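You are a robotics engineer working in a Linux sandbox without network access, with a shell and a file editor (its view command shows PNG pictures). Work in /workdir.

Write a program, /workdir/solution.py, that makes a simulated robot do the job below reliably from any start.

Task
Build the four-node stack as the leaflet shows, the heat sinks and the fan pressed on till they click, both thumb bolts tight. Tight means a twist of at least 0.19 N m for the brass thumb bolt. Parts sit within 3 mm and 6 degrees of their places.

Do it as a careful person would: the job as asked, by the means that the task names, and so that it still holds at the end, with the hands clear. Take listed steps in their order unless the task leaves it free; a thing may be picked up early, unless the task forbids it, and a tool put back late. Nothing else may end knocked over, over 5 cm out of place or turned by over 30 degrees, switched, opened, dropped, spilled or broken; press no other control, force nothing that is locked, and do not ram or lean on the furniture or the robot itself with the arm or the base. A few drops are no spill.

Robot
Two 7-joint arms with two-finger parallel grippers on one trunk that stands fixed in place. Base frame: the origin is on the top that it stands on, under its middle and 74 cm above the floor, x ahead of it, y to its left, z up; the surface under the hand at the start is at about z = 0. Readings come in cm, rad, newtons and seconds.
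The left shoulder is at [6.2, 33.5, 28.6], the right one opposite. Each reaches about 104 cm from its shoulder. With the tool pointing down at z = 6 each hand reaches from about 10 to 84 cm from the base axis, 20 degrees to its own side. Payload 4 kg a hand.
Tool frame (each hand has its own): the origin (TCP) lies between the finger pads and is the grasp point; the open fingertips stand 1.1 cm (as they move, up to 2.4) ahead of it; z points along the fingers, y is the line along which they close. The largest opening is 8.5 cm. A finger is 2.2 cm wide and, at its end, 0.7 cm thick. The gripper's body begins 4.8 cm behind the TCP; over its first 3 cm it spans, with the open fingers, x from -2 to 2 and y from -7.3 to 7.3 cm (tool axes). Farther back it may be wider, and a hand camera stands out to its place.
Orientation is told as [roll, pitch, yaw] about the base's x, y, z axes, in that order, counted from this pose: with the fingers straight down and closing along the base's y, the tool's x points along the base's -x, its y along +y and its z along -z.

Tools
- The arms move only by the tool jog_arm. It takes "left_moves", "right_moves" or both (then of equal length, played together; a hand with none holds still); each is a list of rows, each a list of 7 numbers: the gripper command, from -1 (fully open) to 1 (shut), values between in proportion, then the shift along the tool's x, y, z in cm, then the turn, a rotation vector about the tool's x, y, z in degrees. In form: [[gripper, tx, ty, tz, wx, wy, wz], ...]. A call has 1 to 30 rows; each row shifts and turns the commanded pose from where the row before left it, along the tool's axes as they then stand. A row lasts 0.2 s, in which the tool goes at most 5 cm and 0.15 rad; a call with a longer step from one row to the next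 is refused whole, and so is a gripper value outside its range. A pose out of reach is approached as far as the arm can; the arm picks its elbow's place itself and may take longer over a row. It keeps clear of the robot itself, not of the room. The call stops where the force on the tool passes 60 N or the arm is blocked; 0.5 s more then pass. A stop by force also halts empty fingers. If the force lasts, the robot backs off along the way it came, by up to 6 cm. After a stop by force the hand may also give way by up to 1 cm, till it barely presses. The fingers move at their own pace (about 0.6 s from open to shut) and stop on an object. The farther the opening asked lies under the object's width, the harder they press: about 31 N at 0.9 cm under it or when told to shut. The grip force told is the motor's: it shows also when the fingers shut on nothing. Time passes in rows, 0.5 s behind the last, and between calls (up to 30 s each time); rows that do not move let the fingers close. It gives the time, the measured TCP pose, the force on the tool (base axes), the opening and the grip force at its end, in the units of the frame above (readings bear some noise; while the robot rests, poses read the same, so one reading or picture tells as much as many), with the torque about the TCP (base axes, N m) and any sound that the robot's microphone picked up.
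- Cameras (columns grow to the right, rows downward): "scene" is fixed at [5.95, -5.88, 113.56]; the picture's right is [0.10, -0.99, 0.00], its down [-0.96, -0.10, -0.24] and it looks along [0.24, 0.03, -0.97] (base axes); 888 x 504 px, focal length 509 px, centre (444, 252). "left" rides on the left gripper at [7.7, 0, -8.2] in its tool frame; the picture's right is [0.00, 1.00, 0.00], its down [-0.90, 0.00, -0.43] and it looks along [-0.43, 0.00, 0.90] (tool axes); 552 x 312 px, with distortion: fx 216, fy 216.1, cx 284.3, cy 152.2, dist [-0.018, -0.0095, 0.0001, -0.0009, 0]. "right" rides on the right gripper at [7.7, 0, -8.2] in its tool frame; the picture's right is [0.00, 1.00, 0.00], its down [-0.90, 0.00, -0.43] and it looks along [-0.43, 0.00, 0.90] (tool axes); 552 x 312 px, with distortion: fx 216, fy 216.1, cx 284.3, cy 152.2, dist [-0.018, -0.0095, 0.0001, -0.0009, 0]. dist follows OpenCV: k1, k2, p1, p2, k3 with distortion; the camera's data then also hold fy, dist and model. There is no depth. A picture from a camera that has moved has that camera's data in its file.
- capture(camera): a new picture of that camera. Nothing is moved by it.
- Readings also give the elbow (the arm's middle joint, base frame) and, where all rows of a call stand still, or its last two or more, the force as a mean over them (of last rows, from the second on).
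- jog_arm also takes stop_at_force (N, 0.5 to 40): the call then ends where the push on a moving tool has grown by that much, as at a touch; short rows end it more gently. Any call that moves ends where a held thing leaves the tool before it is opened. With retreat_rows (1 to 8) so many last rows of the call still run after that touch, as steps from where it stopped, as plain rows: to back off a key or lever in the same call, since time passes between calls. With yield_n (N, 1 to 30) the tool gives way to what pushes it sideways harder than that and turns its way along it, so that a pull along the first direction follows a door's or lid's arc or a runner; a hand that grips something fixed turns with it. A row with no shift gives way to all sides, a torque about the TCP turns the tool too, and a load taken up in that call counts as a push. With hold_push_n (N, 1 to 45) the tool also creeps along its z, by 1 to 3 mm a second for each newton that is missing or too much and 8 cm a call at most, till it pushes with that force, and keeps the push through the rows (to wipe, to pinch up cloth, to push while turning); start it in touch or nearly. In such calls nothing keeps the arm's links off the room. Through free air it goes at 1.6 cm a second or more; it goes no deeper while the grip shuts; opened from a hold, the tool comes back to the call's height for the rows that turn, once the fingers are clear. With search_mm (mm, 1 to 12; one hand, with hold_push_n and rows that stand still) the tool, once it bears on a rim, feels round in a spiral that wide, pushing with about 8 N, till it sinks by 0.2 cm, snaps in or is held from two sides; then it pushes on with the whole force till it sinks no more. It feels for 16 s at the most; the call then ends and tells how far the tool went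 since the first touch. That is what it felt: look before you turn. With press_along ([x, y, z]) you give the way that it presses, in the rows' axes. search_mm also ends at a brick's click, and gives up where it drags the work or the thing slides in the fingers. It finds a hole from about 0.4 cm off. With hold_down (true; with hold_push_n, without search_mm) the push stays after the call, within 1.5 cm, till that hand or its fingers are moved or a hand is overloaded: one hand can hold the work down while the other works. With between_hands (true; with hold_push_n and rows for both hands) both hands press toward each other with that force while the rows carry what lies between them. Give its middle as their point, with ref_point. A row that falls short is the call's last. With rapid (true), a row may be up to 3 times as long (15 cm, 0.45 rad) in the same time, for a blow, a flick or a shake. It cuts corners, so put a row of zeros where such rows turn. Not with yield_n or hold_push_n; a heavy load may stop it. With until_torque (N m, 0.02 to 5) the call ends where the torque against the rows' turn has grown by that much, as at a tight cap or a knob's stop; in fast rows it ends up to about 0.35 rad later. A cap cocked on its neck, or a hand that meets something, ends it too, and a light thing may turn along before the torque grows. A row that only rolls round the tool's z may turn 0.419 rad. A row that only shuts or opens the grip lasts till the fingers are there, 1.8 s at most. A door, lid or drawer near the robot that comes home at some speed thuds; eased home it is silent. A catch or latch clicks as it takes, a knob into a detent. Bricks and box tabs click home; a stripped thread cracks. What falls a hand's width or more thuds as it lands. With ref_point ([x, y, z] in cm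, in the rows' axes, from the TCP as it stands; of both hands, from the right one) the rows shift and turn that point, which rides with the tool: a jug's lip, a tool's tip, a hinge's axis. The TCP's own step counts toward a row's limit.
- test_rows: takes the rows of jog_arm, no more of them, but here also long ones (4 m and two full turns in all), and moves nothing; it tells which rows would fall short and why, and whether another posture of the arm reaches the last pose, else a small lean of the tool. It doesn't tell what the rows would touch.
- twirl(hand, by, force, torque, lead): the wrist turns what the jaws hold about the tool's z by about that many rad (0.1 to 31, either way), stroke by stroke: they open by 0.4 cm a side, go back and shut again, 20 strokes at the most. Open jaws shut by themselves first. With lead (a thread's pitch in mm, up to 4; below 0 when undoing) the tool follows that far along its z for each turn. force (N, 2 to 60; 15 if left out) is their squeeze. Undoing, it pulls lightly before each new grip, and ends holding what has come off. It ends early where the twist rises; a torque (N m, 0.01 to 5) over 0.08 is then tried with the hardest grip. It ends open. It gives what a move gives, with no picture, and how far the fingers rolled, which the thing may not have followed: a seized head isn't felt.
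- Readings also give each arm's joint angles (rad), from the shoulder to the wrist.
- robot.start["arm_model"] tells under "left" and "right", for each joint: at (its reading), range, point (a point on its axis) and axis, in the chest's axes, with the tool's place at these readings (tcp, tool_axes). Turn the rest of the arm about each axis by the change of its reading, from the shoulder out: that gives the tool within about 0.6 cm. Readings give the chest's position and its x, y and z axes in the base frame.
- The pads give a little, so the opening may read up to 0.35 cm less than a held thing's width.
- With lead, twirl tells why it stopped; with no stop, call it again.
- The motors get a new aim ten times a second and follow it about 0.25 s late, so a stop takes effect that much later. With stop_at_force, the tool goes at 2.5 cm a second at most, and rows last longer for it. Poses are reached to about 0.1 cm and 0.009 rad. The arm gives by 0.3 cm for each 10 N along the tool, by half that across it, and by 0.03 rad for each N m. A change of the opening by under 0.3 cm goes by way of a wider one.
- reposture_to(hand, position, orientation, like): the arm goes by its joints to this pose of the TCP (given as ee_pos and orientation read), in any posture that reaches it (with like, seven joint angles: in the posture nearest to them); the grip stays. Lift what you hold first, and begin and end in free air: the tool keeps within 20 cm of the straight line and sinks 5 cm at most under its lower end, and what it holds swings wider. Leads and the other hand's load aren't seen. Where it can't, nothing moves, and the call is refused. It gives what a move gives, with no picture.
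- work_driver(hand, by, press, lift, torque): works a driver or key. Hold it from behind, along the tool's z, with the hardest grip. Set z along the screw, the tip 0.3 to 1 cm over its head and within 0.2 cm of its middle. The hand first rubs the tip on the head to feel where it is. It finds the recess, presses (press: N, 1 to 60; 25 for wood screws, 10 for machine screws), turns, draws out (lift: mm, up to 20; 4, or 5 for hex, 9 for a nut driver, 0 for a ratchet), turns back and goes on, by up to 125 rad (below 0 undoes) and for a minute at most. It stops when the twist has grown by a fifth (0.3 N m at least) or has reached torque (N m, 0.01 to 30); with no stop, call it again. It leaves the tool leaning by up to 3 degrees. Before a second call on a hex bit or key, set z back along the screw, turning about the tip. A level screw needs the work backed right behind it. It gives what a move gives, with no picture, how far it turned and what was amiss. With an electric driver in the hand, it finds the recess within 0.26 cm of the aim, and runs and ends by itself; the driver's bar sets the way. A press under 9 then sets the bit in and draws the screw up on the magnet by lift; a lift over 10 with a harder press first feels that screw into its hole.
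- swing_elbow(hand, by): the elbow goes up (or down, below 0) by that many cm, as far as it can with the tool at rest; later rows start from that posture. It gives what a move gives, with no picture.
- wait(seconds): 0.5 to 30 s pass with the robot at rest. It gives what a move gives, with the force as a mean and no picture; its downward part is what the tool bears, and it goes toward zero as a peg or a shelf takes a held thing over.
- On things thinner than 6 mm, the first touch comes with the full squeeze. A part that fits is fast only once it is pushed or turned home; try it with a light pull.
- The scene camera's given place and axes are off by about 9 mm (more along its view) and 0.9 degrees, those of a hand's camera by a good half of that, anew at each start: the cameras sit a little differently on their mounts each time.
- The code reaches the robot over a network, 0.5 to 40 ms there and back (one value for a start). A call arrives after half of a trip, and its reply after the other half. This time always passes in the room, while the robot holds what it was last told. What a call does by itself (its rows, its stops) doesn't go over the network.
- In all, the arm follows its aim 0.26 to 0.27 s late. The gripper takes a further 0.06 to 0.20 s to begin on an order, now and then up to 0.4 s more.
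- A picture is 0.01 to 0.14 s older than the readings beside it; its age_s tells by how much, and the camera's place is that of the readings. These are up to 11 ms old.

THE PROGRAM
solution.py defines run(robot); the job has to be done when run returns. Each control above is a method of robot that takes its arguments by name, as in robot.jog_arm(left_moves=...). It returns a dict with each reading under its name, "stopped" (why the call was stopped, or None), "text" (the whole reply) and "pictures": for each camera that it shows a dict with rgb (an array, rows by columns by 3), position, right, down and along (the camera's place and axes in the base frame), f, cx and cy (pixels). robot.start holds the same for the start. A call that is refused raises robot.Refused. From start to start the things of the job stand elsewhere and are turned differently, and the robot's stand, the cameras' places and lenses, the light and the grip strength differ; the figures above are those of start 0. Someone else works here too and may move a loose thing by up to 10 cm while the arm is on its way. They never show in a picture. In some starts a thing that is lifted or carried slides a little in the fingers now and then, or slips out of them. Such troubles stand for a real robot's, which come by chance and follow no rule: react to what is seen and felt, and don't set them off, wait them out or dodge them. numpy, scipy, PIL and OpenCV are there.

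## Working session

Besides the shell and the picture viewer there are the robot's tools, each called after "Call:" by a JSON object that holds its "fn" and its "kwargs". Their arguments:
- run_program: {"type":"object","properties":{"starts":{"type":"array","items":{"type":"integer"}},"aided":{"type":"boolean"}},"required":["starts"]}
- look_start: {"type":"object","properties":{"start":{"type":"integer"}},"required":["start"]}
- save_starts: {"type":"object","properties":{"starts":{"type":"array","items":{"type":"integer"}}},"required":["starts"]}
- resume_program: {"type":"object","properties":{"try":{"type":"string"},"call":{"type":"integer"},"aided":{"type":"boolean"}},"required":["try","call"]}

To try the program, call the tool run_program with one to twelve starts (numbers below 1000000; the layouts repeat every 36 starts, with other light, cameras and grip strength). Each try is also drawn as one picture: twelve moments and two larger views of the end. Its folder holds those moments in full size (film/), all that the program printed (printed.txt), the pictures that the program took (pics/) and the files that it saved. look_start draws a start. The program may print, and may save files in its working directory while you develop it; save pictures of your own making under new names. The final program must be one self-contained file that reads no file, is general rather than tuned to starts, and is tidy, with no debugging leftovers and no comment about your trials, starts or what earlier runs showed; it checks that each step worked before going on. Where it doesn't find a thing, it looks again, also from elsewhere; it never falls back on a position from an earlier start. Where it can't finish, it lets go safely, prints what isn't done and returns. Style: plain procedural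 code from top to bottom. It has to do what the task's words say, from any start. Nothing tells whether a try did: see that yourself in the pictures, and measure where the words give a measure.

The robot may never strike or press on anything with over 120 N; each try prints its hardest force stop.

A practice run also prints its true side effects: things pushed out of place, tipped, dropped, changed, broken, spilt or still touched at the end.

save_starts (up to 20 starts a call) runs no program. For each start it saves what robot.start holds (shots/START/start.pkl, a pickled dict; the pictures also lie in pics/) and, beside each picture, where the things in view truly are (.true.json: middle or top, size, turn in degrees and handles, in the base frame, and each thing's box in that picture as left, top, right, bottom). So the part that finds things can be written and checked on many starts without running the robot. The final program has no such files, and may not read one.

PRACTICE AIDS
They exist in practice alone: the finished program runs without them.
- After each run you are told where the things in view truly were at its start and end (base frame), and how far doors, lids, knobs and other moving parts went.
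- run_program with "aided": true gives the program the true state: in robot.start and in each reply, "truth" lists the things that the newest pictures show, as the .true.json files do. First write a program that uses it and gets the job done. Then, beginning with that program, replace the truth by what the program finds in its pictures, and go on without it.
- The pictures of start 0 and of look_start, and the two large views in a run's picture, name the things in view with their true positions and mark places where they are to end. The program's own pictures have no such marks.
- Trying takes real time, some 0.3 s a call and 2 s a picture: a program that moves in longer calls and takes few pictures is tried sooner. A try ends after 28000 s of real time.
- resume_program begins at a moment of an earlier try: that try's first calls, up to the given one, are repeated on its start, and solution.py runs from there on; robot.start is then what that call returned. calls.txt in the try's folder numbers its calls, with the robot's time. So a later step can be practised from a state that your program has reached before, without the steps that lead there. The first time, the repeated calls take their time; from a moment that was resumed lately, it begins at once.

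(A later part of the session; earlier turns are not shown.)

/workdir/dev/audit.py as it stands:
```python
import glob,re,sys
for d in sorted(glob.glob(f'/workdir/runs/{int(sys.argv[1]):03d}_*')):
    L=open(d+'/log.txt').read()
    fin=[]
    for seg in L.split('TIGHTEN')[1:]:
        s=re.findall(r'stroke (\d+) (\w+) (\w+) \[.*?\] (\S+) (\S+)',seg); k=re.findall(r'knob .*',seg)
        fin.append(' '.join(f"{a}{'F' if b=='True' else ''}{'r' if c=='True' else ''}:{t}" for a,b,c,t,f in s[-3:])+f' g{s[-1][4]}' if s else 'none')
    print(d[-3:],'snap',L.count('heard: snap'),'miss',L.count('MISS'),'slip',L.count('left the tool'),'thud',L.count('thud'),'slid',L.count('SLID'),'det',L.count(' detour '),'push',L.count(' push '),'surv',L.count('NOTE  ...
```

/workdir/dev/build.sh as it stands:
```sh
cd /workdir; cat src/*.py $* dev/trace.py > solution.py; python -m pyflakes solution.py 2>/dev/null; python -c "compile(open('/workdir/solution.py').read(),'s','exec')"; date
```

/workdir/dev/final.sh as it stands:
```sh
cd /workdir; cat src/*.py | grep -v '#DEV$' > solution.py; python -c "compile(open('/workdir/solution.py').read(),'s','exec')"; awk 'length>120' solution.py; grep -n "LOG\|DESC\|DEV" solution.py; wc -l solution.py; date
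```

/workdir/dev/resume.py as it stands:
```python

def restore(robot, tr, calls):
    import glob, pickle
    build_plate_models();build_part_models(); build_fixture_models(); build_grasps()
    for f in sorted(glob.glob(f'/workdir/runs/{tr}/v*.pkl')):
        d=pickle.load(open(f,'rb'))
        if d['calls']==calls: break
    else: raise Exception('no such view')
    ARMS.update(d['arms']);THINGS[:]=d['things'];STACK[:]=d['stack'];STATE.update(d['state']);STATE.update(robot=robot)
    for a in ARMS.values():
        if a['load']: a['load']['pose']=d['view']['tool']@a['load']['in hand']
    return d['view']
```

```bash
cd /workdir && grep "PLAN\|MISS\|NOTE\|left the tool\|REFUSED\|found again" runs/037_start364/log.txt | cut -c1-190 | sed -n 1,75p
```

```text
[68 133s r304 c48] found again drive 13 0.13 [64.80 -28.32 -0.00] yaw 35.7 tilt 0.0 [ 64.8  -28.32   1.1 ]
[78 153s r356 c64] found again drive 27 0.15 [64.80 -28.30 -0.00] yaw 35.6 tilt 0.0 [ 64.8 -28.3   1.1]
[89 187s r437 c83] found again drive 8 0.2 [64.81 -28.30 -0.00] yaw 35.9 tilt 0.0 [ 64.81 -28.3    1.1 ]
[89 187s r437 c83] PLAN blue deck seat  left 0.6 [42.36 32.83 -0.00] yaw 97.9 tilt 0.0   tool [-0.00 3.90 2.87] yaw 0.0 tilt 180.0 2.6 
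[108 245s r470 c84] PLAN board seat  right 0.4 [14.97 1.61 -0.00] yaw -3.6 tilt 0.0   tool [3.00 0.05 2.40] yaw 0.0 tilt 180.0 6.0 
[134 288s r504 c85] PLAN drive seat  left 0.9 [44.31 -27.32 -0.00] yaw 146.4 tilt 0.0   tool [-0.00 0.00 3.53] yaw -0.0 tilt 180.0 1.9 
[154 328s r534 c85] PLAN heat sink seat  right 2.3 [62.24 -34.43 -0.00] yaw 165.8 tilt 0.0   tool [-0.00 -0.00 2.85] yaw -180.0 tilt 180.0 3.0 
[176 374s r564 c86] PLAN green deck seat  right 0.8 [27.29 16.36 -0.00] yaw -172.7 tilt 0.0   tool [0.23 3.90 3.02] yaw -180.0 tilt 170.0 2.6 
[195 410s r589 c86] PLAN board seat  left 1.4 [19.46 -36.48 -0.00] yaw -41.0 tilt 0.0   tool [3.40 0.23 2.92] yaw 90.0 tilt 170.0 2.7 
[215 450s r617 c87] PLAN drive seat  right 1.0 [45.95 -9.08 0.50] yaw 175.5 tilt 0.0   tool [0.00 0.00 3.53] yaw -180.0 tilt 180.0 1.9 
[236 487s r642 c87] PLAN heat sink seat  left 2.7 [33.05 -39.27 0.00] yaw 108.5 tilt 0.0   tool [0.45 -0.00 3.08] yaw -0.0 tilt 160.0 3.0 
[256 531s r674 c88] PLAN yellow deck seat  right 0.5 [26.00 31.28 0.00] yaw 17.9 tilt 0.0   tool [0.00 3.90 2.87] yaw 0.0 tilt 180.0 2.6 
[267 551s r687 c88]   . repos r [28.09 31.67  9.66] [  -0.2    0.1 -177.9] F [ 1.3 -0.6  1.5] o 0.03  dq=1.23  stopped (right hand): the held thing left the tool; the commanded pose is now t
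[269 556s r690 c88] MISS
[278 571s r705 c95] found again yellow deck 13 0.37 [25.96 31.19 -0.00] yaw 17.1 tilt 0.0 [25.96 31.19  1.7 ]
[278 571s r706 c95] PLAN yellow deck seat  right 1.9 [25.96 31.19 -0.00] yaw 17.1 tilt 0.0   tool [-2.00 3.90 2.87] yaw 0.0 tilt 180.0 2.6 
[296 610s r730 c95] PLAN board seat  left 1.5 [15.77 -23.98 -0.00] yaw -73.8 tilt 0.0   tool [3.40 1.23 2.92] yaw 90.0 tilt 170.0 2.7 
[317 645s r758 c96] PLAN drive seat  left 2.2 [52.58 -19.50 0.00] yaw 89.1 tilt 0.0   tool [0.00 0.00 3.53] yaw -0.0 tilt 180.0 1.9 
[335 681s r788 c97] PLAN heat sink detour  right 7.0 [50.55 -38.65 0.00] yaw 121.9 tilt 0.0 to [36.98 27.27 0.00] yaw -164.8 tilt 0.0  tool [0.36 0.06 2.99] yaw -119.2 tilt 168.2 5.0 
[348 711s r806 c98]   . repos r [ 51.   -30.65  21.07] [   4.9    9.6 -171.2] F [-2.3  7.3 -1.3] o 0.0  dq=0.42  heard: thud stopped (right hand): the held thing left the tool; the commanded
[360 732s r822 c101] found again heat sink 13 0.35 [57.70 -37.17 -0.00] yaw 121.1 tilt 0.0 [ 57.7  -37.17   0.65]
[367 750s r833 c102] PLAN heat sink detour  right 7.6 [57.70 -37.17 -0.00] yaw 121.1 tilt 0.0 to [46.25 30.99 0.00] yaw -96.9 tilt 0.0  tool [-0.25 -0.43 3.07] yaw -87.2 tilt 158.6 3.8 
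[393 805s r870 c107] found again heat sink 13 0.45 [46.30 31.02 0.08] yaw -96.7 tilt 0.2 [46.3  31.03  0.73]
[399 816s r890 c120] PLAN heat sink push  left 7.9 [43.78 -34.89 0.00] yaw 58.8 tilt 0.0 to [48.78 -34.89 0.00] yaw 58.8 tilt 0.0  tool [-0.81 3.92 2.80] yaw 124.7 tilt 159.6 0 [6.26 0.   0.
[422 875s r925 c120] NOTE moved board 0.18 [41.98 -38.29 0.85] yaw 3.4 tilt 16.0 [42.89 -38.79 0.85] yaw -14.1 tilt 16.0
[422 875s r929 c123] found again heat sink 13 0.39 [46.45 -36.28 0.00] yaw 14.9 tilt 0.0 [ 46.45 -36.28   0.65]
[422 875s r942 c137] PLAN heat sink push  left 8.7 [46.45 -36.28 0.00] yaw 14.9 tilt 0.0 to [49.40 -36.80 0.00] yaw 14.9 tilt 0.0  tool [-3.39 3.39 2.89] yaw -24.9 tilt 144.1 0 [ 3.88 -0.68 
[446 943s r985 c137] NOTE moved board 0.18 [42.89 -38.79 0.85] yaw -14.1 tilt 16.0 [43.33 -39.17 0.85] yaw -22.4 tilt 16.0
[446 943s r987 c140] found again heat sink 13 0.3 [47.17 -37.25 -0.19] yaw 8.4 tilt 0.5 [ 47.17 -37.25   0.46]
[446 943s r998 c150] PLAN heat sink push  left 9.6 [47.17 -37.25 -0.19] yaw 8.4 tilt 0.5 to [50.12 -37.77 -0.19] yaw 8.4 tilt 0.5  tool [-2.78 2.91 2.83] yaw 157.4 tilt 149.2 0 [ 3.55 -0.63 
[471 1012s r1040 c151] NOTE moved board 0.16 [43.33 -39.17 0.85] yaw -22.4 tilt 16.0 [44.58 -39.20 0.85] yaw -37.0 tilt 16.0
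[471 1012s r1043 c154] found again heat sink 13 0.25 [49.10 -38.98 1.20] yaw 139.9 tilt 96.0 [ 49.53 -38.49   1.14]
[480 1028s r1059 c159] found again heat sink 27 0.22 [49.24 -38.94 -0.00] yaw 138.3 tilt 0.0 [ 49.24 -38.94   0.65]
[492 1054s r1081 c163] found again heat sink 8 0.3 [49.25 -38.94 -0.00] yaw 137.8 tilt 0.0 [ 49.25 -38.94   0.65]
[492 1054s r1095 c171] PLAN heat sink push  left 15.0 [49.25 -38.94 -0.00] yaw 137.8 tilt 0.0 to [40.06 -31.22 -0.00] yaw 137.8 tilt 0.0  tool [-2.11 -1.05 2.77] yaw 93.9 tilt 144.5 0 [-10.1
[517 1128s r1142 c174] found again heat sink 13 0.24 [39.50 -31.95 0.00] yaw 69.7 tilt 0.0 [ 39.5  -31.95   0.65]
[526 1146s r1152 c175] NOTE moved mat 0.41 [30.13 -23.47 -0.00] yaw 180.0 tilt 0.0 [29.83 -23.29 -0.00] yaw 178.8 tilt 0.0
[526 1146s r1158 c180] found again heat sink 27 0.38 [39.33 -31.56 -0.00] yaw 160.1 tilt 0.0 [ 39.33 -31.56   0.65]
[535 1165s r1176 c185] found again heat sink 8 0.35 [39.35 -31.59 -0.00] yaw 160.2 tilt 0.0 [ 39.35 -31.59   0.65]
[535 1165s r1176 c185] PLAN heat sink seat  left 2.7 [39.35 -31.59 -0.00] yaw 160.2 tilt 0.0   tool [0.23 0.00 3.01] yaw -0.0 tilt 170.0 3.0 
[554 1207s r1208 c186] PLAN red deck seat  left 0.4 [44.20 17.19 -0.00] yaw -83.9 tilt 0.0   tool [-0.00 3.90 2.87] yaw 0.0 tilt 180.0 2.6 
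[573 1235s r1237 c187] PLAN board detour  left 7.1 [44.58 -39.20 0.85] yaw -37.0 tilt 16.0 to [40.96 21.99 0.00] yaw 70.0 tilt 0.0  tool [2.40 0.61 2.51] yaw 150.0 tilt 140.1 7.2 
[578 1246s r1243 c187] MISS
[590 1266s r1263 c193] found again board 13 0.27 [37.88 -37.54 -0.12] yaw 20.3 tilt 0.2 [ 37.93 -37.52   0.71]
[590 1266s r1263 c193] PLAN board seat  right 1.3 [37.88 -37.54 -0.12] yaw 20.3 tilt 0.2   tool [3.17 0.05 2.56] yaw -180.0 tilt 170.0 6.0 
[609 1326s r1305 c195] PLAN drive detour  right 4.8 [64.81 -28.30 -0.00] yaw 35.9 tilt 0.0 to [49.94 15.25 0.00] yaw 81.2 tilt 0.0  tool [-0.00 -0.00 3.53] yaw -169.9 tilt 180.0 2.5 
[637 1387s r1347 c204] found again drive 13 0.23 [49.98 15.44 -0.00] yaw 81.3 tilt 0.0 [49.98 15.44  1.1 ]
[637 1387s r1347 c204] PLAN drive seat  left 0.9 [49.98 15.44 -0.00] yaw 81.3 tilt 0.0   tool [-0.00 0.00 3.53] yaw -0.0 tilt 180.0 1.9 
[655 1426s r1385 c205] PLAN heat sink detour  right 14.3 [46.30 31.03 1.38] yaw 83.3 tilt 179.8 to [41.87 26.59 1.40] yaw 51.6 tilt 90.0  tool [-1.25 -0.00 -1.35] yaw -180.0 tilt 45.0 3.0 
[666 1448s r1399 c205] REFUSED reposture_to it found no way there; nothing moved [41.02015931919763, 25.566893299830987, 7.621774520499256] [1.0905760744860054, 0.8329837470313264, -0.0, 1.7
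[683 1487s r1429 c208] found again heat sink 13 0.41 [41.98 26.70 1.37] yaw -129.0 tilt 90.1 [42.39 27.2   1.37]
[690 1504s r1439 c209] PLAN heat sink detour  left 7.5 [41.98 26.70 1.37] yaw -129.0 tilt 90.1 to [49.36 22.44 0.00] yaw 72.5 tilt 0.0  tool [-1.38 -0.00 2.40] yaw -0.0 tilt 123.0 3.0 
[714 1554s r1474 c213] found again heat sink 13 0.39 [49.35 22.46 0.04] yaw 72.9 tilt 0.2 [49.35 22.46  0.69]
[720 1565s r1480 c213] PLAN heat sink seat  right 1.0 [49.35 22.46 0.04] yaw 72.9 tilt 0.2   tool [0.00 0.00 2.82] yaw 90.0 tilt 180.0 3.6 
[731 1584s r1489 c213] MISS
[743 1606s r1505 c216] found again heat sink 13 0.35 [47.73 31.98 -0.00] yaw 90.5 tilt 0.0 [47.73 31.98  0.65]
[749 1617s r1511 c216] PLAN heat sink seat  left 0.9 [47.73 31.98 -0.00] yaw 90.5 tilt 0.0   tool [0.00 0.00 2.82] yaw -90.0 tilt 180.0 3.6 
[757 1628s r1521 c217]   . repos l [44.33 18.64 13.68] [  0.    0.2 120.8] F [-1.1 -2.8  1. ] o 0.0  dq=1.41  stopped (left hand): the held thing left the tool; the commanded pose is now the
[759 1635s r1523 c217] MISS
[768 1648s r1534 c220] found again heat sink 13 0.39 [46.95 25.74 0.00] yaw 63.3 tilt 0.0 [46.95 25.74  0.65]
[774 1659s r1541 c220] PLAN heat sink seat  left 0.9 [46.95 25.74 0.00] yaw 63.3 tilt 0.0   tool [0.00 -0.00 2.82] yaw -90.0 tilt 180.0 3.6 
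[790 1687s r1567 c220] PLAN roof seat  right 0.6 [42.47 2.13 -0.00] yaw 98.5 tilt 0.0   tool [0.00 0.00 2.38] yaw -180.0 tilt 180.0 6.5 
[811 1736s r1608 c220] PLAN fan seat  left 0.9 [56.66 27.65 -0.00] yaw 41.0 tilt 0.0   tool [0.00 0.00 3.09] yaw 90.0 tilt 180.0 5.8 
[830 1781s r1641 c221] PLAN bolt seat  right 0.4 [54.13 -27.65 0.55] yaw 0.0 tilt 1.2   tool [0.00 0.00 15.34] yaw 120.0 tilt 180.0 3.2 
[849 1822s r1677 c221] PLAN bolt seat  right 0.4 [54.66 -32.80 0.47] yaw -0.0 tilt 0.1   tool [0.00 0.00 15.34] yaw 60.0 tilt 180.0 3.2 
```

```bash
cd /workdir && sh dev/final.sh && cp solution.py dev/solution_final_c.py && sh dev/build.sh
```

```text
2444 solution.py
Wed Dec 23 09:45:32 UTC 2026
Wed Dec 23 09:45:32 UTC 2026
```

Call:
{"fn": "run_program", "kwargs": {"starts": [376,377,378,380,382,383,384,385,387,388,390,391]}}

```text
start 376: the program ran to its end; ended at 1372 s after 691 calls; force stops 0; side effects: none; picture: runs/039_start376/film.png
truly, at the start (base frame, cm): stack base middle [28.9, -9.3, 1.0], turned -103.0 degrees; blue deck middle [47.3, 21.5, 1.7], turned -95.0 degrees; node board middle [28.7, -24.6, 2.5], turned -68.0 degrees; silver drive middle [13.9, -12.8, 1.1], turned 110.0 degrees; green deck middle [27.7, 6.8, 1.7], turned -92.0 degrees; node board middle [45.3, -43.6, 0.8], turned -113.0 degrees; silver drive middle [46.2, -24.5, 1.6], turned 0.0 degrees; yellow deck middle [8.2, 15.1, 1.7], turned -64.0 degrees; node board middle [17.0, -40.3, 0.8], turned -57.0 degrees; silver drive middle [28.3, -49.6, 1.1], turned 133.0 degrees; red deck middle [41.7, 6.8, 1.7], turned -88.0 degrees; node board middle [47.2, -8.6, 1.9], turned 176.0 degrees; silver drive middle [46.2, -32.5, 1.6], turned 0.0 degrees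; white roof middle [45.4, -7.4, 0.6], turned -92.0 degrees; black heat sink middle [52.1, -49.0, 0.7], turned -154.0 degrees; black heat sink middle [9.0, -23.6, 0.7], turned -97.0 degrees
truly, at the end (base frame, cm): stack base middle [28.9, -9.3, 1.0], turned -103.0 degrees; blue deck middle [28.9, -9.3, 3.1], turned -103.0 degrees; green deck middle [28.9, -9.3, 5.9], turned -103.0 degrees; yellow deck middle [28.9, -9.3, 8.7], turned -103.0 degrees; node board middle [27.2, -8.9, 11.4], turned -103.0 degrees; red deck middle [28.9, -9.3, 11.5], turned -103.0 degrees; white roof middle [28.9, -9.3, 13.1], turned -103.0 degrees; black heat sink middle [27.5, -7.7, 11.6], turned -103.0 degrees; roof fan middle [28.9, -9.3, 13.9], turned 168.0 degrees; brass thumb bolt middle [34.4, -5.2, 8.1], turned -133.0 degrees; brass thumb bolt middle [23.4, -13.4, 8.1], turned -118.0 degrees
The stack is built and both bolts are tight.

start 377: the program ran to its end; ended at 1904 s after 936 calls; force stops 0; side effects: none; picture: runs/039_start377/film.png
truly, at the start (base frame, cm): stack base middle [20.1, -21.5, 1.0], turned -166.0 degrees; blue deck middle [44.6, 10.5, 1.7], turned -102.0 degrees; node board middle [35.0, -54.8, 1.9], turned 163.0 degrees; silver drive middle [57.2, -59.5, 1.1], turned -170.0 degrees; green deck middle [15.1, -3.5, 1.7], turned -69.0 degrees; node board middle [20.6, -55.2, 1.8], turned -154.0 degrees; silver drive middle [45.1, -47.4, 1.1], turned -129.0 degrees; yellow deck middle [17.7, 15.7, 1.7], turned -175.0 degrees; node board middle [17.0, -37.8, 0.8], turned -80.0 degrees; silver drive middle [45.6, -38.4, 1.6], turned 1.0 degrees; red deck middle [35.2, -5.0, 1.7], turned -9.0 degrees; node board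 middle [45.2, -22.2, 1.9], turned 155.0 degrees; silver drive middle [66.2, -56.2, 1.1], turned 83.0 degrees; white roof middle [44.7, -19.5, 0.6], turned -92.0 degrees; black heat sink middle [28.3, -58.2, 0.7], turned 111.0 degrees; black heat sink middle [45.5, -58.0, 0.7], turned -66.0 degrees
truly, at the end (base frame, cm): stack base middle [20.0, -21.5, 1.0], turned -166.0 degrees; blue deck middle [20.1, -21.5, 3.1], turned -166.0 degrees; green deck middle [20.1, -21.5, 5.9], turned -166.0 degrees; yellow deck middle [20.1, -21.5, 8.7], turned -166.0 degrees; node board middle [19.7, -19.9, 11.4], turned -166.0 degrees; red deck middle [20.1, -21.5, 11.5], turned -166.0 degrees; white roof middle [20.1, -21.5, 13.1], turned -166.0 degrees; roof fan middle [20.1, -21.5, 13.9], turned 104.0 degrees; brass thumb bolt middle [13.8, -18.5, 8.1], turned -175.0 degrees; brass thumb bolt middle [26.2, -24.5, 8.1], turned -177.0 degrees
The stack is built and both bolts are tight.

start 378: the program ran to its end; ended at 1349 s after 665 calls; force stops 0; side effects: none; picture: runs/039_start378/film.png
truly, at the start (base frame, cm): stack base middle [27.3, -22.2, 1.0], turned -90.0 degrees; blue deck middle [45.8, 12.7, 1.7], turned -10.0 degrees; node board middle [25.1, -52.5, 2.4], turned -177.0 degrees; silver drive middle [45.4, -29.4, 1.6], turned 0.0 degrees; green deck middle [11.7, -8.8, 1.7], turned -97.0 degrees; node board middle [15.0, -41.5, 0.8], turned 2.0 degrees; silver drive middle [60.8, -56.9, 1.1], turned -175.0 degrees; yellow deck middle [24.7, 11.7, 1.7], turned -112.0 degrees; node board middle [34.3, -34.3, 2.4], turned -6.0 degrees; silver drive middle [45.3, -37.4, 1.6], turned 0.0 degrees; red deck middle [43.1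, -4.6, 1.7], turned 111.0 degrees; node board middle [43.5, -49.1, 1.5], turned -101.0 degrees; silver drive middle [45.3, -41.4, 1.6], turned 0.0 degrees; white roof middle [44.8, -19.8, 0.6], turned -3.0 degrees; black heat sink middle [47.6, -49.4, 0.7], turned -18.0 degrees; black heat sink middle [44.1, -61.1, 0.7], turned 175.0 degrees
truly, at the end (base frame, cm): stack base middle [27.2, -22.3, 1.0], turned -90.0 degrees; blue deck middle [27.3, -22.3, 3.1], turned -90.0 degrees; green deck middle [27.3, -22.2, 5.9], turned -90.0 degrees; node board middle [25.6, -22.3, 11.4], turned -90.0 degrees; yellow deck middle [27.3, -22.2, 8.7], turned -90.0 degrees; red deck middle [27.3, -22.2, 11.5], turned -90.0 degrees; white roof middle [27.3, -22.2, 13.1], turned -90.0 degrees; black heat sink middle [25.6, -21.0, 11.6], turned -90.0 degrees; roof fan middle [27.3, -22.2, 13.9], turned -90.0 degrees; brass thumb bolt middle [31.7, -17.0, 8.1], turned -125.0 degrees; brass thumb bolt middle [22.8, -27.5, 8.1], turned -116.0 degrees
The stack is built and both bolts are tight.

start 380: the program ran to its end; ended at 1332 s after 646 calls; force stops 0; side effects: none; picture: runs/039_start380/film.png
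truly, at the start (base frame, cm): stack base middle [27.3, -2.9, 1.0], turned -91.0 degrees; blue deck middle [43.8, 31.3, 1.7], turned -97.0 degrees; node board middle [20.9, -19.4, 2.0], turned -121.0 degrees; silver drive middle [46.2, -10.5, 1.6], turned 0.0 degrees; green deck middle [18.7, 13.0, 1.7], turned -9.0 degrees; node board middle [31.4, -36.1, 1.9], turned 37.0 degrees; silver drive middle [46.2, -14.5, 1.6], turned 0.0 degrees; yellow deck middle [21.7, 31.8, 1.7], turned 29.0 degrees; node board middle [42.0, 2.9, 1.9], turned -75.0 degrees; silver drive middle [46.2, -18.5, 1.6], turned 0.0 degrees; red deck middle [44.5, 16.3, 1.7], turned -82.0 degrees; node board middle [63.3, -33.0, 0.8], turned 174.0 degrees; silver drive middle [43.9, -38.0, 1.1], turned 178.0 degrees; white roof middle [41.3, -0.1, 0.6], turned -93.0 degrees; black heat sink middle [59.9, -26.6, 0.7], turned 150.0 degrees; black heat sink middle [54.1, -38.5, 0.7], turned -74.0 degrees
truly, at the end (base frame, cm): stack base middle [27.2, -2.9, 1.0], turned -91.0 degrees; blue deck middle [27.2, -2.9, 3.1], turned -91.0 degrees; green deck middle [27.1, -2.9, 5.9], turned -91.0 degrees; node board middle [25.4, -2.9, 11.4], turned -91.0 degrees; yellow deck middle [27.1, -2.9, 8.7], turned -91.0 degrees; red deck middle [27.1, -2.9, 11.5], turned -91.0 degrees; white roof middle [27.1, -2.9, 13.1], turned -91.0 degrees; black heat sink middle [25.4, -1.6, 11.6], turned -92.0 degrees; roof fan middle [27.1, -2.9, 13.9], turned 179.0 degrees; brass thumb bolt middle [31.8, 2.2, 8.1], turned -106.0 degrees; brass thumb bolt middle [22.6, -8.1, 8.1], turned -100.0 degrees
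The stack is built and both bolts are tight.

start 382: the program ran to its end; ended at 1303 s after 620 calls; force stops 0; side effects: none; picture: runs/039_start382/film.png
truly, at the start (base frame, cm): stack base middle [28.7, -21.0, 1.0], turned -90.0 degrees; blue deck middle [44.8, 11.7, 1.7], turned -146.0 degrees; node board middle [17.8, -23.6, 0.8], turned 92.0 degrees; silver drive middle [46.2, -30.5, 1.6], turned 0.0 degrees; green deck middle [46.4, -3.4, 1.7], turned 1.0 degrees; node board middle [34.1, -46.3, 2.5], turned 83.0 degrees; silver drive middle [46.2, -34.5, 1.6], turned 0.0 degrees; yellow deck middle [18.5, 9.4, 1.7], turned -88.0 degrees; node board middle [40.9, -23.4, 1.9], turned -89.0 degrees; silver drive middle [59.0, -51.9, 1.1], turned 5.0 degrees; red deck middle [65.1, 9.4, 1.7], turned 96.0 degrees; node board middle [32.2, -59.6, 0.8], turned 22.0 degrees; silver drive middle [68.3, -46.8, 1.1], turned -155.0 degrees; white roof middle [46.1, -19.6, 0.6], turned -93.0 degrees; black heat sink middle [42.0, -56.4, 0.7], turned 123.0 degrees; black heat sink middle [56.6, -58.2, 0.7], turned 85.0 degrees
truly, at the end (base frame, cm): stack base middle [28.7, -21.0, 1.0], turned -90.0 degrees; blue deck middle [28.7, -21.0, 3.1], turned -90.0 degrees; node board middle [27.0, -21.1, 11.4], turned -90.0 degrees; green deck middle [28.7, -21.0, 5.9], turned -90.0 degrees; yellow deck middle [28.7, -21.0, 8.7], turned -90.0 degrees; red deck middle [28.7, -21.0, 11.5], turned -90.0 degrees; white roof middle [28.7, -21.0, 13.1], turned -90.0 degrees; black heat sink middle [27.0, -19.8, 11.6], turned 89.0 degrees; roof fan middle [28.7, -21.0, 13.9], turned -90.0 degrees; brass thumb bolt middle [33.2, -15.8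, 8.1], turned -110.0 degrees; brass thumb bolt middle [24.2, -26.2, 8.1], turned -112.0 degrees
The stack is built and both bolts are tight.

start 383: the program ran to its end; ended at 1415 s after 694 calls; force stops 0; side effects: none; picture: runs/039_start383/film.png
truly, at the start (base frame, cm): stack base middle [25.8, 1.3, 1.0], turned -66.0 degrees; blue deck middle [44.8, 31.2, 1.7], turned -67.0 degrees; node board middle [17.1, -16.2, 1.2], turned -69.0 degrees; silver drive middle [66.2, -27.9, 1.1], turned 0.0 degrees; green deck middle [19.0, 17.8, 1.7], turned 4.0 degrees; node board middle [16.1, -32.5, 1.8], turned 101.0 degrees; silver drive middle [52.9, -18.6, 1.1], turned 94.0 degrees; yellow deck middle [20.8, 34.7, 1.7], turned -81.0 degrees; node board middle [30.1, -18.6, 2.4], turned -29.0 degrees; silver drive middle [62.4, -39.6, 1.1], turned -155.0 degrees; red deck middle [45.1, 15.0, 1.7], turned -100.0 degrees; node board middle [35.6, -33.2, 2.1], turned -96.0 degrees; silver drive middle [46.1, -32.9, 1.1], turned 48.0 degrees; white roof middle [46.1, -0.1, 0.6], turned -84.0 degrees; black heat sink middle [59.9, -33.3, 0.7], turned 126.0 degrees; black heat sink middle [50.9, -39.8, 0.7], turned -1.0 degrees
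truly, at the end (base frame, cm): stack base middle [25.8, 1.2, 1.0], turned -66.0 degrees; blue deck middle [25.8, 1.3, 3.1], turned -66.0 degrees; green deck middle [25.8, 1.3, 5.9], turned -66.0 degrees; node board middle [24.3, 0.6, 11.4], turned -66.0 degrees; yellow deck middle [25.8, 1.3, 8.7], turned -66.0 degrees; red deck middle [25.8, 1.3, 11.5], turned -66.0 degrees; white roof middle [25.8, 1.3, 13.1], turned -66.0 degrees; black heat sink middle [23.8, 1.7, 11.6], turned -66.0 degrees; roof fan middle [25.8, 1.3, 13.9], turned -67.0 degrees; brass thumb bolt middle [27.8, 7.8, 8.1], turned -92.0 degrees; brass thumb bolt middle [23.8, -5.4, 8.1], turned -91.0 degrees
The stack is built and both bolts are tight.

start 384: the program ran to its end; ended at 1808 s after 836 calls; force stops 0; side effects: none; picture: runs/039_start384/film.png
truly, at the start (base frame, cm): stack base middle [25.9, -16.8, 1.0], turned 146.0 degrees; blue deck middle [41.8, 17.4, 1.7], turned -89.0 degrees; node board middle [21.7, -33.0, 2.3], turned -95.0 degrees; silver drive middle [46.0, -25.0, 1.6], turned 3.0 degrees; green deck middle [22.8, 1.4, 1.7], turned 86.0 degrees; node board middle [19.0, -44.1, 1.9], turned 160.0 degrees; silver drive middle [44.7, -45.5, 1.1], turned -175.0 degrees; yellow deck middle [27.7, 18.0, 1.7], turned -95.0 degrees; node board middle [34.6, -32.4, 2.4], turned -90.0 degrees; silver drive middle [33.6, -57.1, 1.1], turned 151.0 degrees; red deck middle [38.1, 1.0, 1.7], turned -80.0 degrees; node board middle [24.7, -54.9, 0.8], turned 93.0 degrees; silver drive middle [62.7, -43.6, 1.1], turned 10.0 degrees; white roof middle [44.7, -14.5, 0.6], turned -92.0 degrees; black heat sink middle [39.9, -54.5, 0.7], turned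 70.0 degrees; black heat sink middle [31.4, -52.3, 0.7], turned 9.0 degrees
truly, at the end (base frame, cm): stack base middle [25.9, -16.7, 1.0], turned 147.0 degrees; blue deck middle [25.8, -16.7, 3.1], turned 147.0 degrees; green deck middle [25.8, -16.7, 5.9], turned 147.0 degrees; yellow deck middle [25.8, -16.7, 8.7], turned 147.0 degrees; red deck middle [25.8, -16.7, 11.5], turned 147.0 degrees; white roof middle [25.8, -16.7, 13.1], turned 147.0 degrees; roof fan middle [25.8, -16.7, 13.9], turned 57.0 degrees; brass thumb bolt middle [27.8, -23.3, 8.1], turned 134.0 degrees; brass thumb bolt middle [23.9, -10.1, 8.1], turned 139.0 degrees
The stack is built and both bolts are tight.

start 385: the program ran to its end; ended at 1661 s after 787 calls; force stops 0; side effects: none; picture: runs/039_start385/film.png
truly, at the start (base frame, cm): stack base middle [23.9, -16.8, 1.0], turned 116.0 degrees; blue deck middle [43.6, 16.1, 1.7], turned -93.0 degrees; node board middle [18.7, -39.9, 2.3], turned -55.0 degrees; silver drive middle [44.6, -28.4, 1.6], turned -1.0 degrees; green deck middle [25.8, 0.7, 1.7], turned 167.0 degrees; node board middle [21.9, -54.6, 0.8], turned 34.0 degrees; silver drive middle [45.3, -46.6, 1.1], turned -160.0 degrees; yellow deck middle [27.1, 16.5, 1.7], turned -80.0 degrees; node board middle [45.8, -53.8, 2.0], turned 12.0 degrees; silver drive middle [61.1, -51.2, 1.1], turned 89.0 degrees; red deck middle [45.6, 0.7, 1.7], turned 65.0 degrees; node board middle [35.3, -32.1, 2.4], turned -94.0 degrees; silver drive middle [44.5, -40.4, 1.6], turned -1.0 degrees; white roof middle [41.7, -17.8, 0.6], turned -102.0 degrees; black heat sink middle [15.6, -39.9, 0.7], turned -75.0 degrees; black heat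 sink middle [64.2, -43.1, 0.7], turned 150.0 degrees
truly, at the end (base frame, cm): stack base middle [23.9, -16.8, 1.0], turned 115.0 degrees; blue deck middle [23.9, -16.8, 3.1], turned 115.0 degrees; green deck middle [23.9, -16.8, 5.9], turned 115.0 degrees; yellow deck middle [23.9, -16.8, 8.7], turned 115.0 degrees; red deck middle [23.9, -16.8, 11.5], turned 115.0 degrees; white roof middle [23.9, -16.8, 13.1], turned 115.0 degrees; black heat sink middle [25.9, -17.2, 11.6], turned -65.0 degrees; roof fan middle [23.9, -16.8, 13.9], turned -65.0 degrees; brass thumb bolt middle [22.1, -23.5, 8.1], turned 95.0 degrees; brass thumb bolt middle [25.6, -10.2, 8.1], turned 103.0 degrees
The stack is built and both bolts are tight.

start 387: the program ran to its end; ended at 1421 s after 697 calls; force stops 0; side effects: none; picture: runs/039_start387/film.png
truly, at the start (base frame, cm): stack base middle [19.4, -13.9, 1.0], turned -3.0 degrees; blue deck middle [43.5, 17.3, 1.7], turned -80.0 degrees; node board middle [16.8, -31.7, 0.8], turned -61.0 degrees; silver drive middle [45.6, -26.0, 1.6], turned 2.0 degrees; green deck middle [22.4, 1.4, 1.7], turned 169.0 degrees; node board middle [43.7, -50.2, 0.8], turned 90.0 degrees; silver drive middle [45.7, -30.0, 1.6], turned 2.0 degrees; yellow deck middle [16.9, 20.2, 1.7], turned -175.0 degrees; node board middle [30.3, -27.1, 2.0], turned 84.0 degrees; silver drive middle [45.9, -34.0, 1.6], turned 2.0 degrees; red deck middle [42.4, 1.7, 1.7], turned 2.0 degrees; node board middle [46.4, -41.8, 1.6], turned 2.0 degrees; silver drive middle [64.2, -44.2, 1.1], turned -173.0 degrees; white roof middle [44.5, -14.9, 0.6], turned -90.0 degrees; black heat sink middle [50.3, -57.0, 0.7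], turned 92.0 degrees; black heat sink middle [17.6, -54.6, 0.7], turned 116.0 degrees
truly, at the end (base frame, cm): stack base middle [19.5, -14.0, 1.0], turned -2.0 degrees; blue deck middle [19.4, -13.9, 3.1], turned -2.0 degrees; silver drive middle [19.6, -10.0, 2.8], turned -2.0 degrees; green deck middle [19.4, -14.0, 5.9], turned -2.0 degrees; silver drive middle [19.5, -10.0, 5.6], turned -2.0 degrees; yellow deck middle [19.4, -14.0, 8.7], turned -2.0 degrees; silver drive middle [19.5, -10.0, 8.4], turned -2.0 degrees; red deck middle [19.4, -13.9, 11.5], turned -2.0 degrees; node board middle [19.3, -15.6, 11.4], turned -2.0 degrees; silver drive middle [19.5, -10.0, 11.2], turned 178.0 degrees; white roof middle [19.4, -13.9, 13.1], turned -2.0 degrees; black heat sink middle [18.1, -15.6, 11.6], turned -3.0 degrees; roof fan middle [19.4, -13.9, 13.9], turned 178.0 degrees; brass thumb bolt middle [14.4, -9.3, 8.1], turned -32.0 degrees; brass thumb bolt middle [24.5, -18.6, 8.1], turned -36.0 degrees
The stack is built and both bolts are tight.

start 388: the program ran to its end; ended at 1541 s after 751 calls; force stops 0; side effects: none; picture: runs/039_start388/film.png
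truly, at the start (base frame, cm): stack base middle [22.5, -16.8, 1.0], turned -153.0 degrees; blue deck middle [40.4, 16.4, 1.7], turned -92.0 degrees; node board middle [40.3, -18.2, 1.9], turned 42.0 degrees; silver drive middle [45.7, -27.8, 1.6], turned 4.0 degrees; green deck middle [28.2, -0.3, 1.7], turned -175.0 degrees; node board middle [25.8, -44.6, 2.4], turned -90.0 degrees; silver drive middle [63.0, -44.8, 1.1], turned -49.0 degrees; yellow deck middle [15.6, 16.7, 1.7], turned 26.0 degrees; node board middle [16.2, -46.8, 0.8], turned 12.0 degrees; silver drive middle [49.4, -45.3, 1.1], turned 79.0 degrees; red deck middle [44.0, 0.5, 1.7], turned -24.0 degrees; node board middle [35.6, -52.1, 1.7], turned -129.0 degrees; silver drive middle [46.2, -53.0, 1.1], turned -148.0 degrees; white roof middle [40.0, -17.0, 0.6], turned -100.0 degrees; black heat sink middle [23.3, -55.2, 0.7], turned 120.0 degrees; black heat sink middle [28.5, -53.8, 0.7], turned 27.0 degrees
truly, at the end (base frame, cm): stack base middle [22.5, -16.8, 1.0], turned -153.0 degrees; blue deck middle [22.4, -16.7, 3.1], turned -153.0 degrees; green deck middle [22.5, -16.7, 5.9], turned -153.0 degrees; yellow deck middle [22.5, -16.7, 8.7], turned -153.0 degrees; node board middle [21.6, -15.2, 11.4], turned -153.0 degrees; red deck middle [22.5, -16.7, 11.5], turned -153.0 degrees; white roof middle [22.5, -16.7, 13.1], turned -153.0 degrees; roof fan middle [22.5, -16.7, 13.9], turned 27.0 degrees; brass thumb bolt middle [15.8, -15.2, 8.1], turned -170.0 degrees; brass thumb bolt middle [29.2, -18.3, 8.1], turned -179.0 degrees
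The stack is built and both bolts are tight.

start 390: the program ran to its end; ended at 1352 s after 632 calls; force stops 0; side effects: none; picture: runs/039_start390/film.png
truly, at the start (base frame, cm): stack base middle [28.7, -1.0, 1.0], turned -90.0 degrees; blue deck middle [43.7, 32.3, 1.7], turned -86.0 degrees; node board middle [37.6, -35.6, 1.9], turned -56.0 degrees; silver drive middle [50.2, 16.7, 1.1], turned 110.0 degrees; green deck middle [19.3, 16.8, 1.7], turned -73.0 degrees; node board middle [16.0, -9.3, 0.8], turned -54.0 degrees; silver drive middle [46.2, -14.5, 1.6], turned 0.0 degrees; yellow deck middle [29.7, 32.8, 1.7], turned -90.0 degrees; node board middle [48.9, -3.4, 1.7], turned 43.0 degrees; silver drive middle [62.7, -32.1, 1.1], turned 92.0 degrees; red deck middle [40.3, 17.4, 1.7], turned -85.0 degrees; node board middle [24.9, -34.2, 2.4], turned 12.0 degrees; silver drive middle [68.3, -35.2, 1.1], turned 144.0 degrees; white roof middle [45.3, 1.6, 0.6], turned 146.0 degrees; black heat sink middle [46.1, -32.5, 0.7], turned -48.0 degrees; black heat sink middle [59.0, -40.8, 0.7], turned -176.0 degrees
truly, at the end (base frame, cm): stack base middle [28.6, -1.1, 1.0], turned -89.0 degrees; blue deck middle [28.7, -1.1, 3.1], turned -89.0 degrees; green deck middle [28.7, -1.2, 5.9], turned -89.0 degrees; yellow deck middle [28.7, -1.2, 8.7], turned -89.0 degrees; node board middle [27.1, -1.3, 11.4], turned -89.0 degrees; red deck middle [28.7, -1.2, 11.5], turned -89.0 degrees; white roof middle [28.7, -1.2, 13.1], turned -89.0 degrees; black heat sink middle [27.0, 0.0, 11.6], turned 91.0 degrees; roof fan middle [28.7, -1.2, 13.9], turned -89.0 degrees; brass thumb bolt middle [33.0, 4.2, 8.1],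 turned -107.0 degrees; brass thumb bolt middle [24.3, -6.5, 8.1], turned -146.0 degrees
The stack is built and both bolts are tight.

start 391: the program ran to its end; ended at 1409 s after 679 calls; force stops 0; side effects: none; picture: runs/039_start391/film.png
truly, at the start (base frame, cm): stack base middle [27.2, -0.8, 1.0], turned -88.0 degrees; blue deck middle [44.1, 31.2, 1.7], turned -82.0 degrees; node board middle [24.4, -15.8, 2.4], turned -135.0 degrees; silver drive middle [46.2, -10.5, 1.6], turned 0.0 degrees; green deck middle [25.7, 15.9, 1.7], turned -119.0 degrees; node board middle [26.6, -32.7, 2.8], turned 76.0 degrees; silver drive middle [46.2, -14.5, 1.6], turned 0.0 degrees; yellow deck middle [21.5, 32.8, 1.7], turned 172.0 degrees; node board middle [44.4, -1.2, 1.9], turned 93.0 degrees; silver drive middle [40.4, -17.5, 1.1], turned 95.0 degrees; red deck middle [41.7, 16.8, 1.7], turned -88.0 degrees; node board middle [45.8, -39.2, 0.8], turned 84.0 degrees; silver drive middle [41.7, -28.3, 1.1], turned 61.0 degrees; white roof middle [44.1, 2.1, 0.6], turned -94.0 degrees; black heat sink middle [47.9, -30.0, 0.7], turned 126.0 degrees; black heat sink middle [54.6, -40.6, 0.7], turned 80.0 degrees
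truly, at the end (base frame, cm): stack base middle [27.1, -0.9, 1.0], turned -88.0 degrees; blue deck middle [27.1, -0.9, 3.1], turned -88.0 degrees; green deck middle [27.1, -0.8, 5.9], turned -88.0 degrees; yellow deck middle [27.1, -0.8, 8.7], turned -88.0 degrees; red deck middle [27.1, -0.8, 11.5], turned -88.0 degrees; node board middle [25.4, -0.9, 11.4], turned -88.0 degrees; white roof middle [27.1, -0.8, 13.1], turned -88.0 degrees; black heat sink middle [25.4, 0.3, 11.6], turned 92.0 degrees; roof fan middle [27.1, -0.8, 13.9], turned -178.0 degrees; brass thumb bolt middle [22.8, -6.3, 8.1], turned -115.0 degrees; brass thumb bolt middle [31.4, 4.5, 8.1], turned -111.0 degrees
The stack is built and both bolts are tight.
```

```bash
cd /workdir && sh dev/final.sh; wc -l solution.py; cmp solution.py dev/solution_final_c.py && echo same; python -c "import ast;ast.parse(open('solution.py').read())"; grep -n "open(\|LOG\|pickle\|imwrite\|truth" solution.py | head; python dev/audit.py 39 2>&1 | tail -40
```

```text
2444 solution.py
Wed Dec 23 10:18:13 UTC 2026
2444 solution.py
same
376 snap 5 miss 1 slip 0 thud 0 slid 0 det 1 push 0 surv 0 ref 0 | 1704r:-0.03 1736Fr:-0.24 1745Fr:-0.23 g43.5 | 1686r:-0.06 1720Fr:-0.1 1722Fr:-0.13 g44.1
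377 snap 5 miss 2 slip 1 thud 0 slid 1 det 5 push 0 surv 0 ref 1 | 1715r:-0.04 1740Fr:-0.07 1774Fr:0.03 g37.2 | 1720r:-0.07 1751Fr:-0.06 1752Fr:-0.09 g36.7
378 snap 5 miss 1 slip 0 thud 0 slid 2 det 2 push 0 surv 0 ref 3 | 1706r:-0.1 1724Fr:0.0 1746Fr:-0.17 g35.5 | 1739r:-0.02 1749Fr:-0.06 1761Fr:-0.05 g36.1
380 snap 5 miss 0 slip 0 thud 0 slid 1 det 2 push 0 surv 0 ref 0 | 1747r:-0.03 1758Fr:0.03 1771Fr:-0.02 g22.8 | 1707r:-0.06 1733Fr:-0.05 1760Fr:-0.07 g22.5
382 snap 5 miss 0 slip 0 thud 0 slid 2 det 2 push 0 surv 0 ref 1 | 1701r:-0.06 1732Fr:-0.19 1737Fr:-0.02 g41.3 | 1696r:-0.03 1730Fr:-0.02 1735Fr:-0.19 g41.7
383 snap 5 miss 0 slip 0 thud 0 slid 2 det 3 push 0 surv 0 ref 0 | 1712r:-0.1 1736Fr:0.0 1766Fr:-0.08 g29.5 | 1740r:-0.12 1756Fr:-0.09 1774Fr:0.03 g30.3
384 snap 5 miss 1 slip 0 thud 0 slid 1 det 3 push 0 surv 1 ref 0 | 1705r:-0.08 1728Fr:-0.06 1730Fr:0.02 g32.8 | 1694r:0.02 1722Fr:-0.08 1723Fr:-0.14 g33.2
385 snap 5 miss 2 slip 2 thud 1 slid 5 det 3 push 0 surv 0 ref 0 | 1703r:-0.05 1733Fr:0.03 1734Fr:-0.09 g34.0 | 1694r:-0.04 1726Fr:-0.04 1728Fr:-0.01 g33.4
387 snap 5 miss 0 slip 0 thud 0 slid 3 det 4 push 0 surv 0 ref 0 | 1704r:-0.04 1730Fr:-0.09 1734Fr:0.04 g42.2 | 1692r:-0.05 1729Fr:-0.16 1742Fr:-0.05 g41.7
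388 snap 5 miss 1 slip 1 thud 1 slid 2 det 5 push 0 surv 0 ref 0 | 1700r:-0.07 1722Fr:-0.12 1727Fr:-0.19 g41.6 | 0r:-0.11 23Fr:-0.08 25Fr:0.01 g40.6 | 1694r:-0.08 1728Fr:-0.03 1728Fr:-0.05 g41.2
390 snap 5 miss 1 slip 0 thud 0 slid 1 det 1 push 0 surv 0 ref 0 | 1714r:-0.09 1734Fr:-0.05 1736Fr:0.08 g40.2 | 1752r:-0.05 1780Fr:-0.08 1791Fr:-0.09 g39.7
391 snap 5 miss 2 slip 1 thud 0 slid 2 det 1 push 1 surv 0 ref 0 | 1739r:-0.17 1753Fr:-0.08 1769Fr:-0.07 g44.0 | 1740r:-0.15 1750Fr:-0.03 1760Fr:-0.03 g43.6
```

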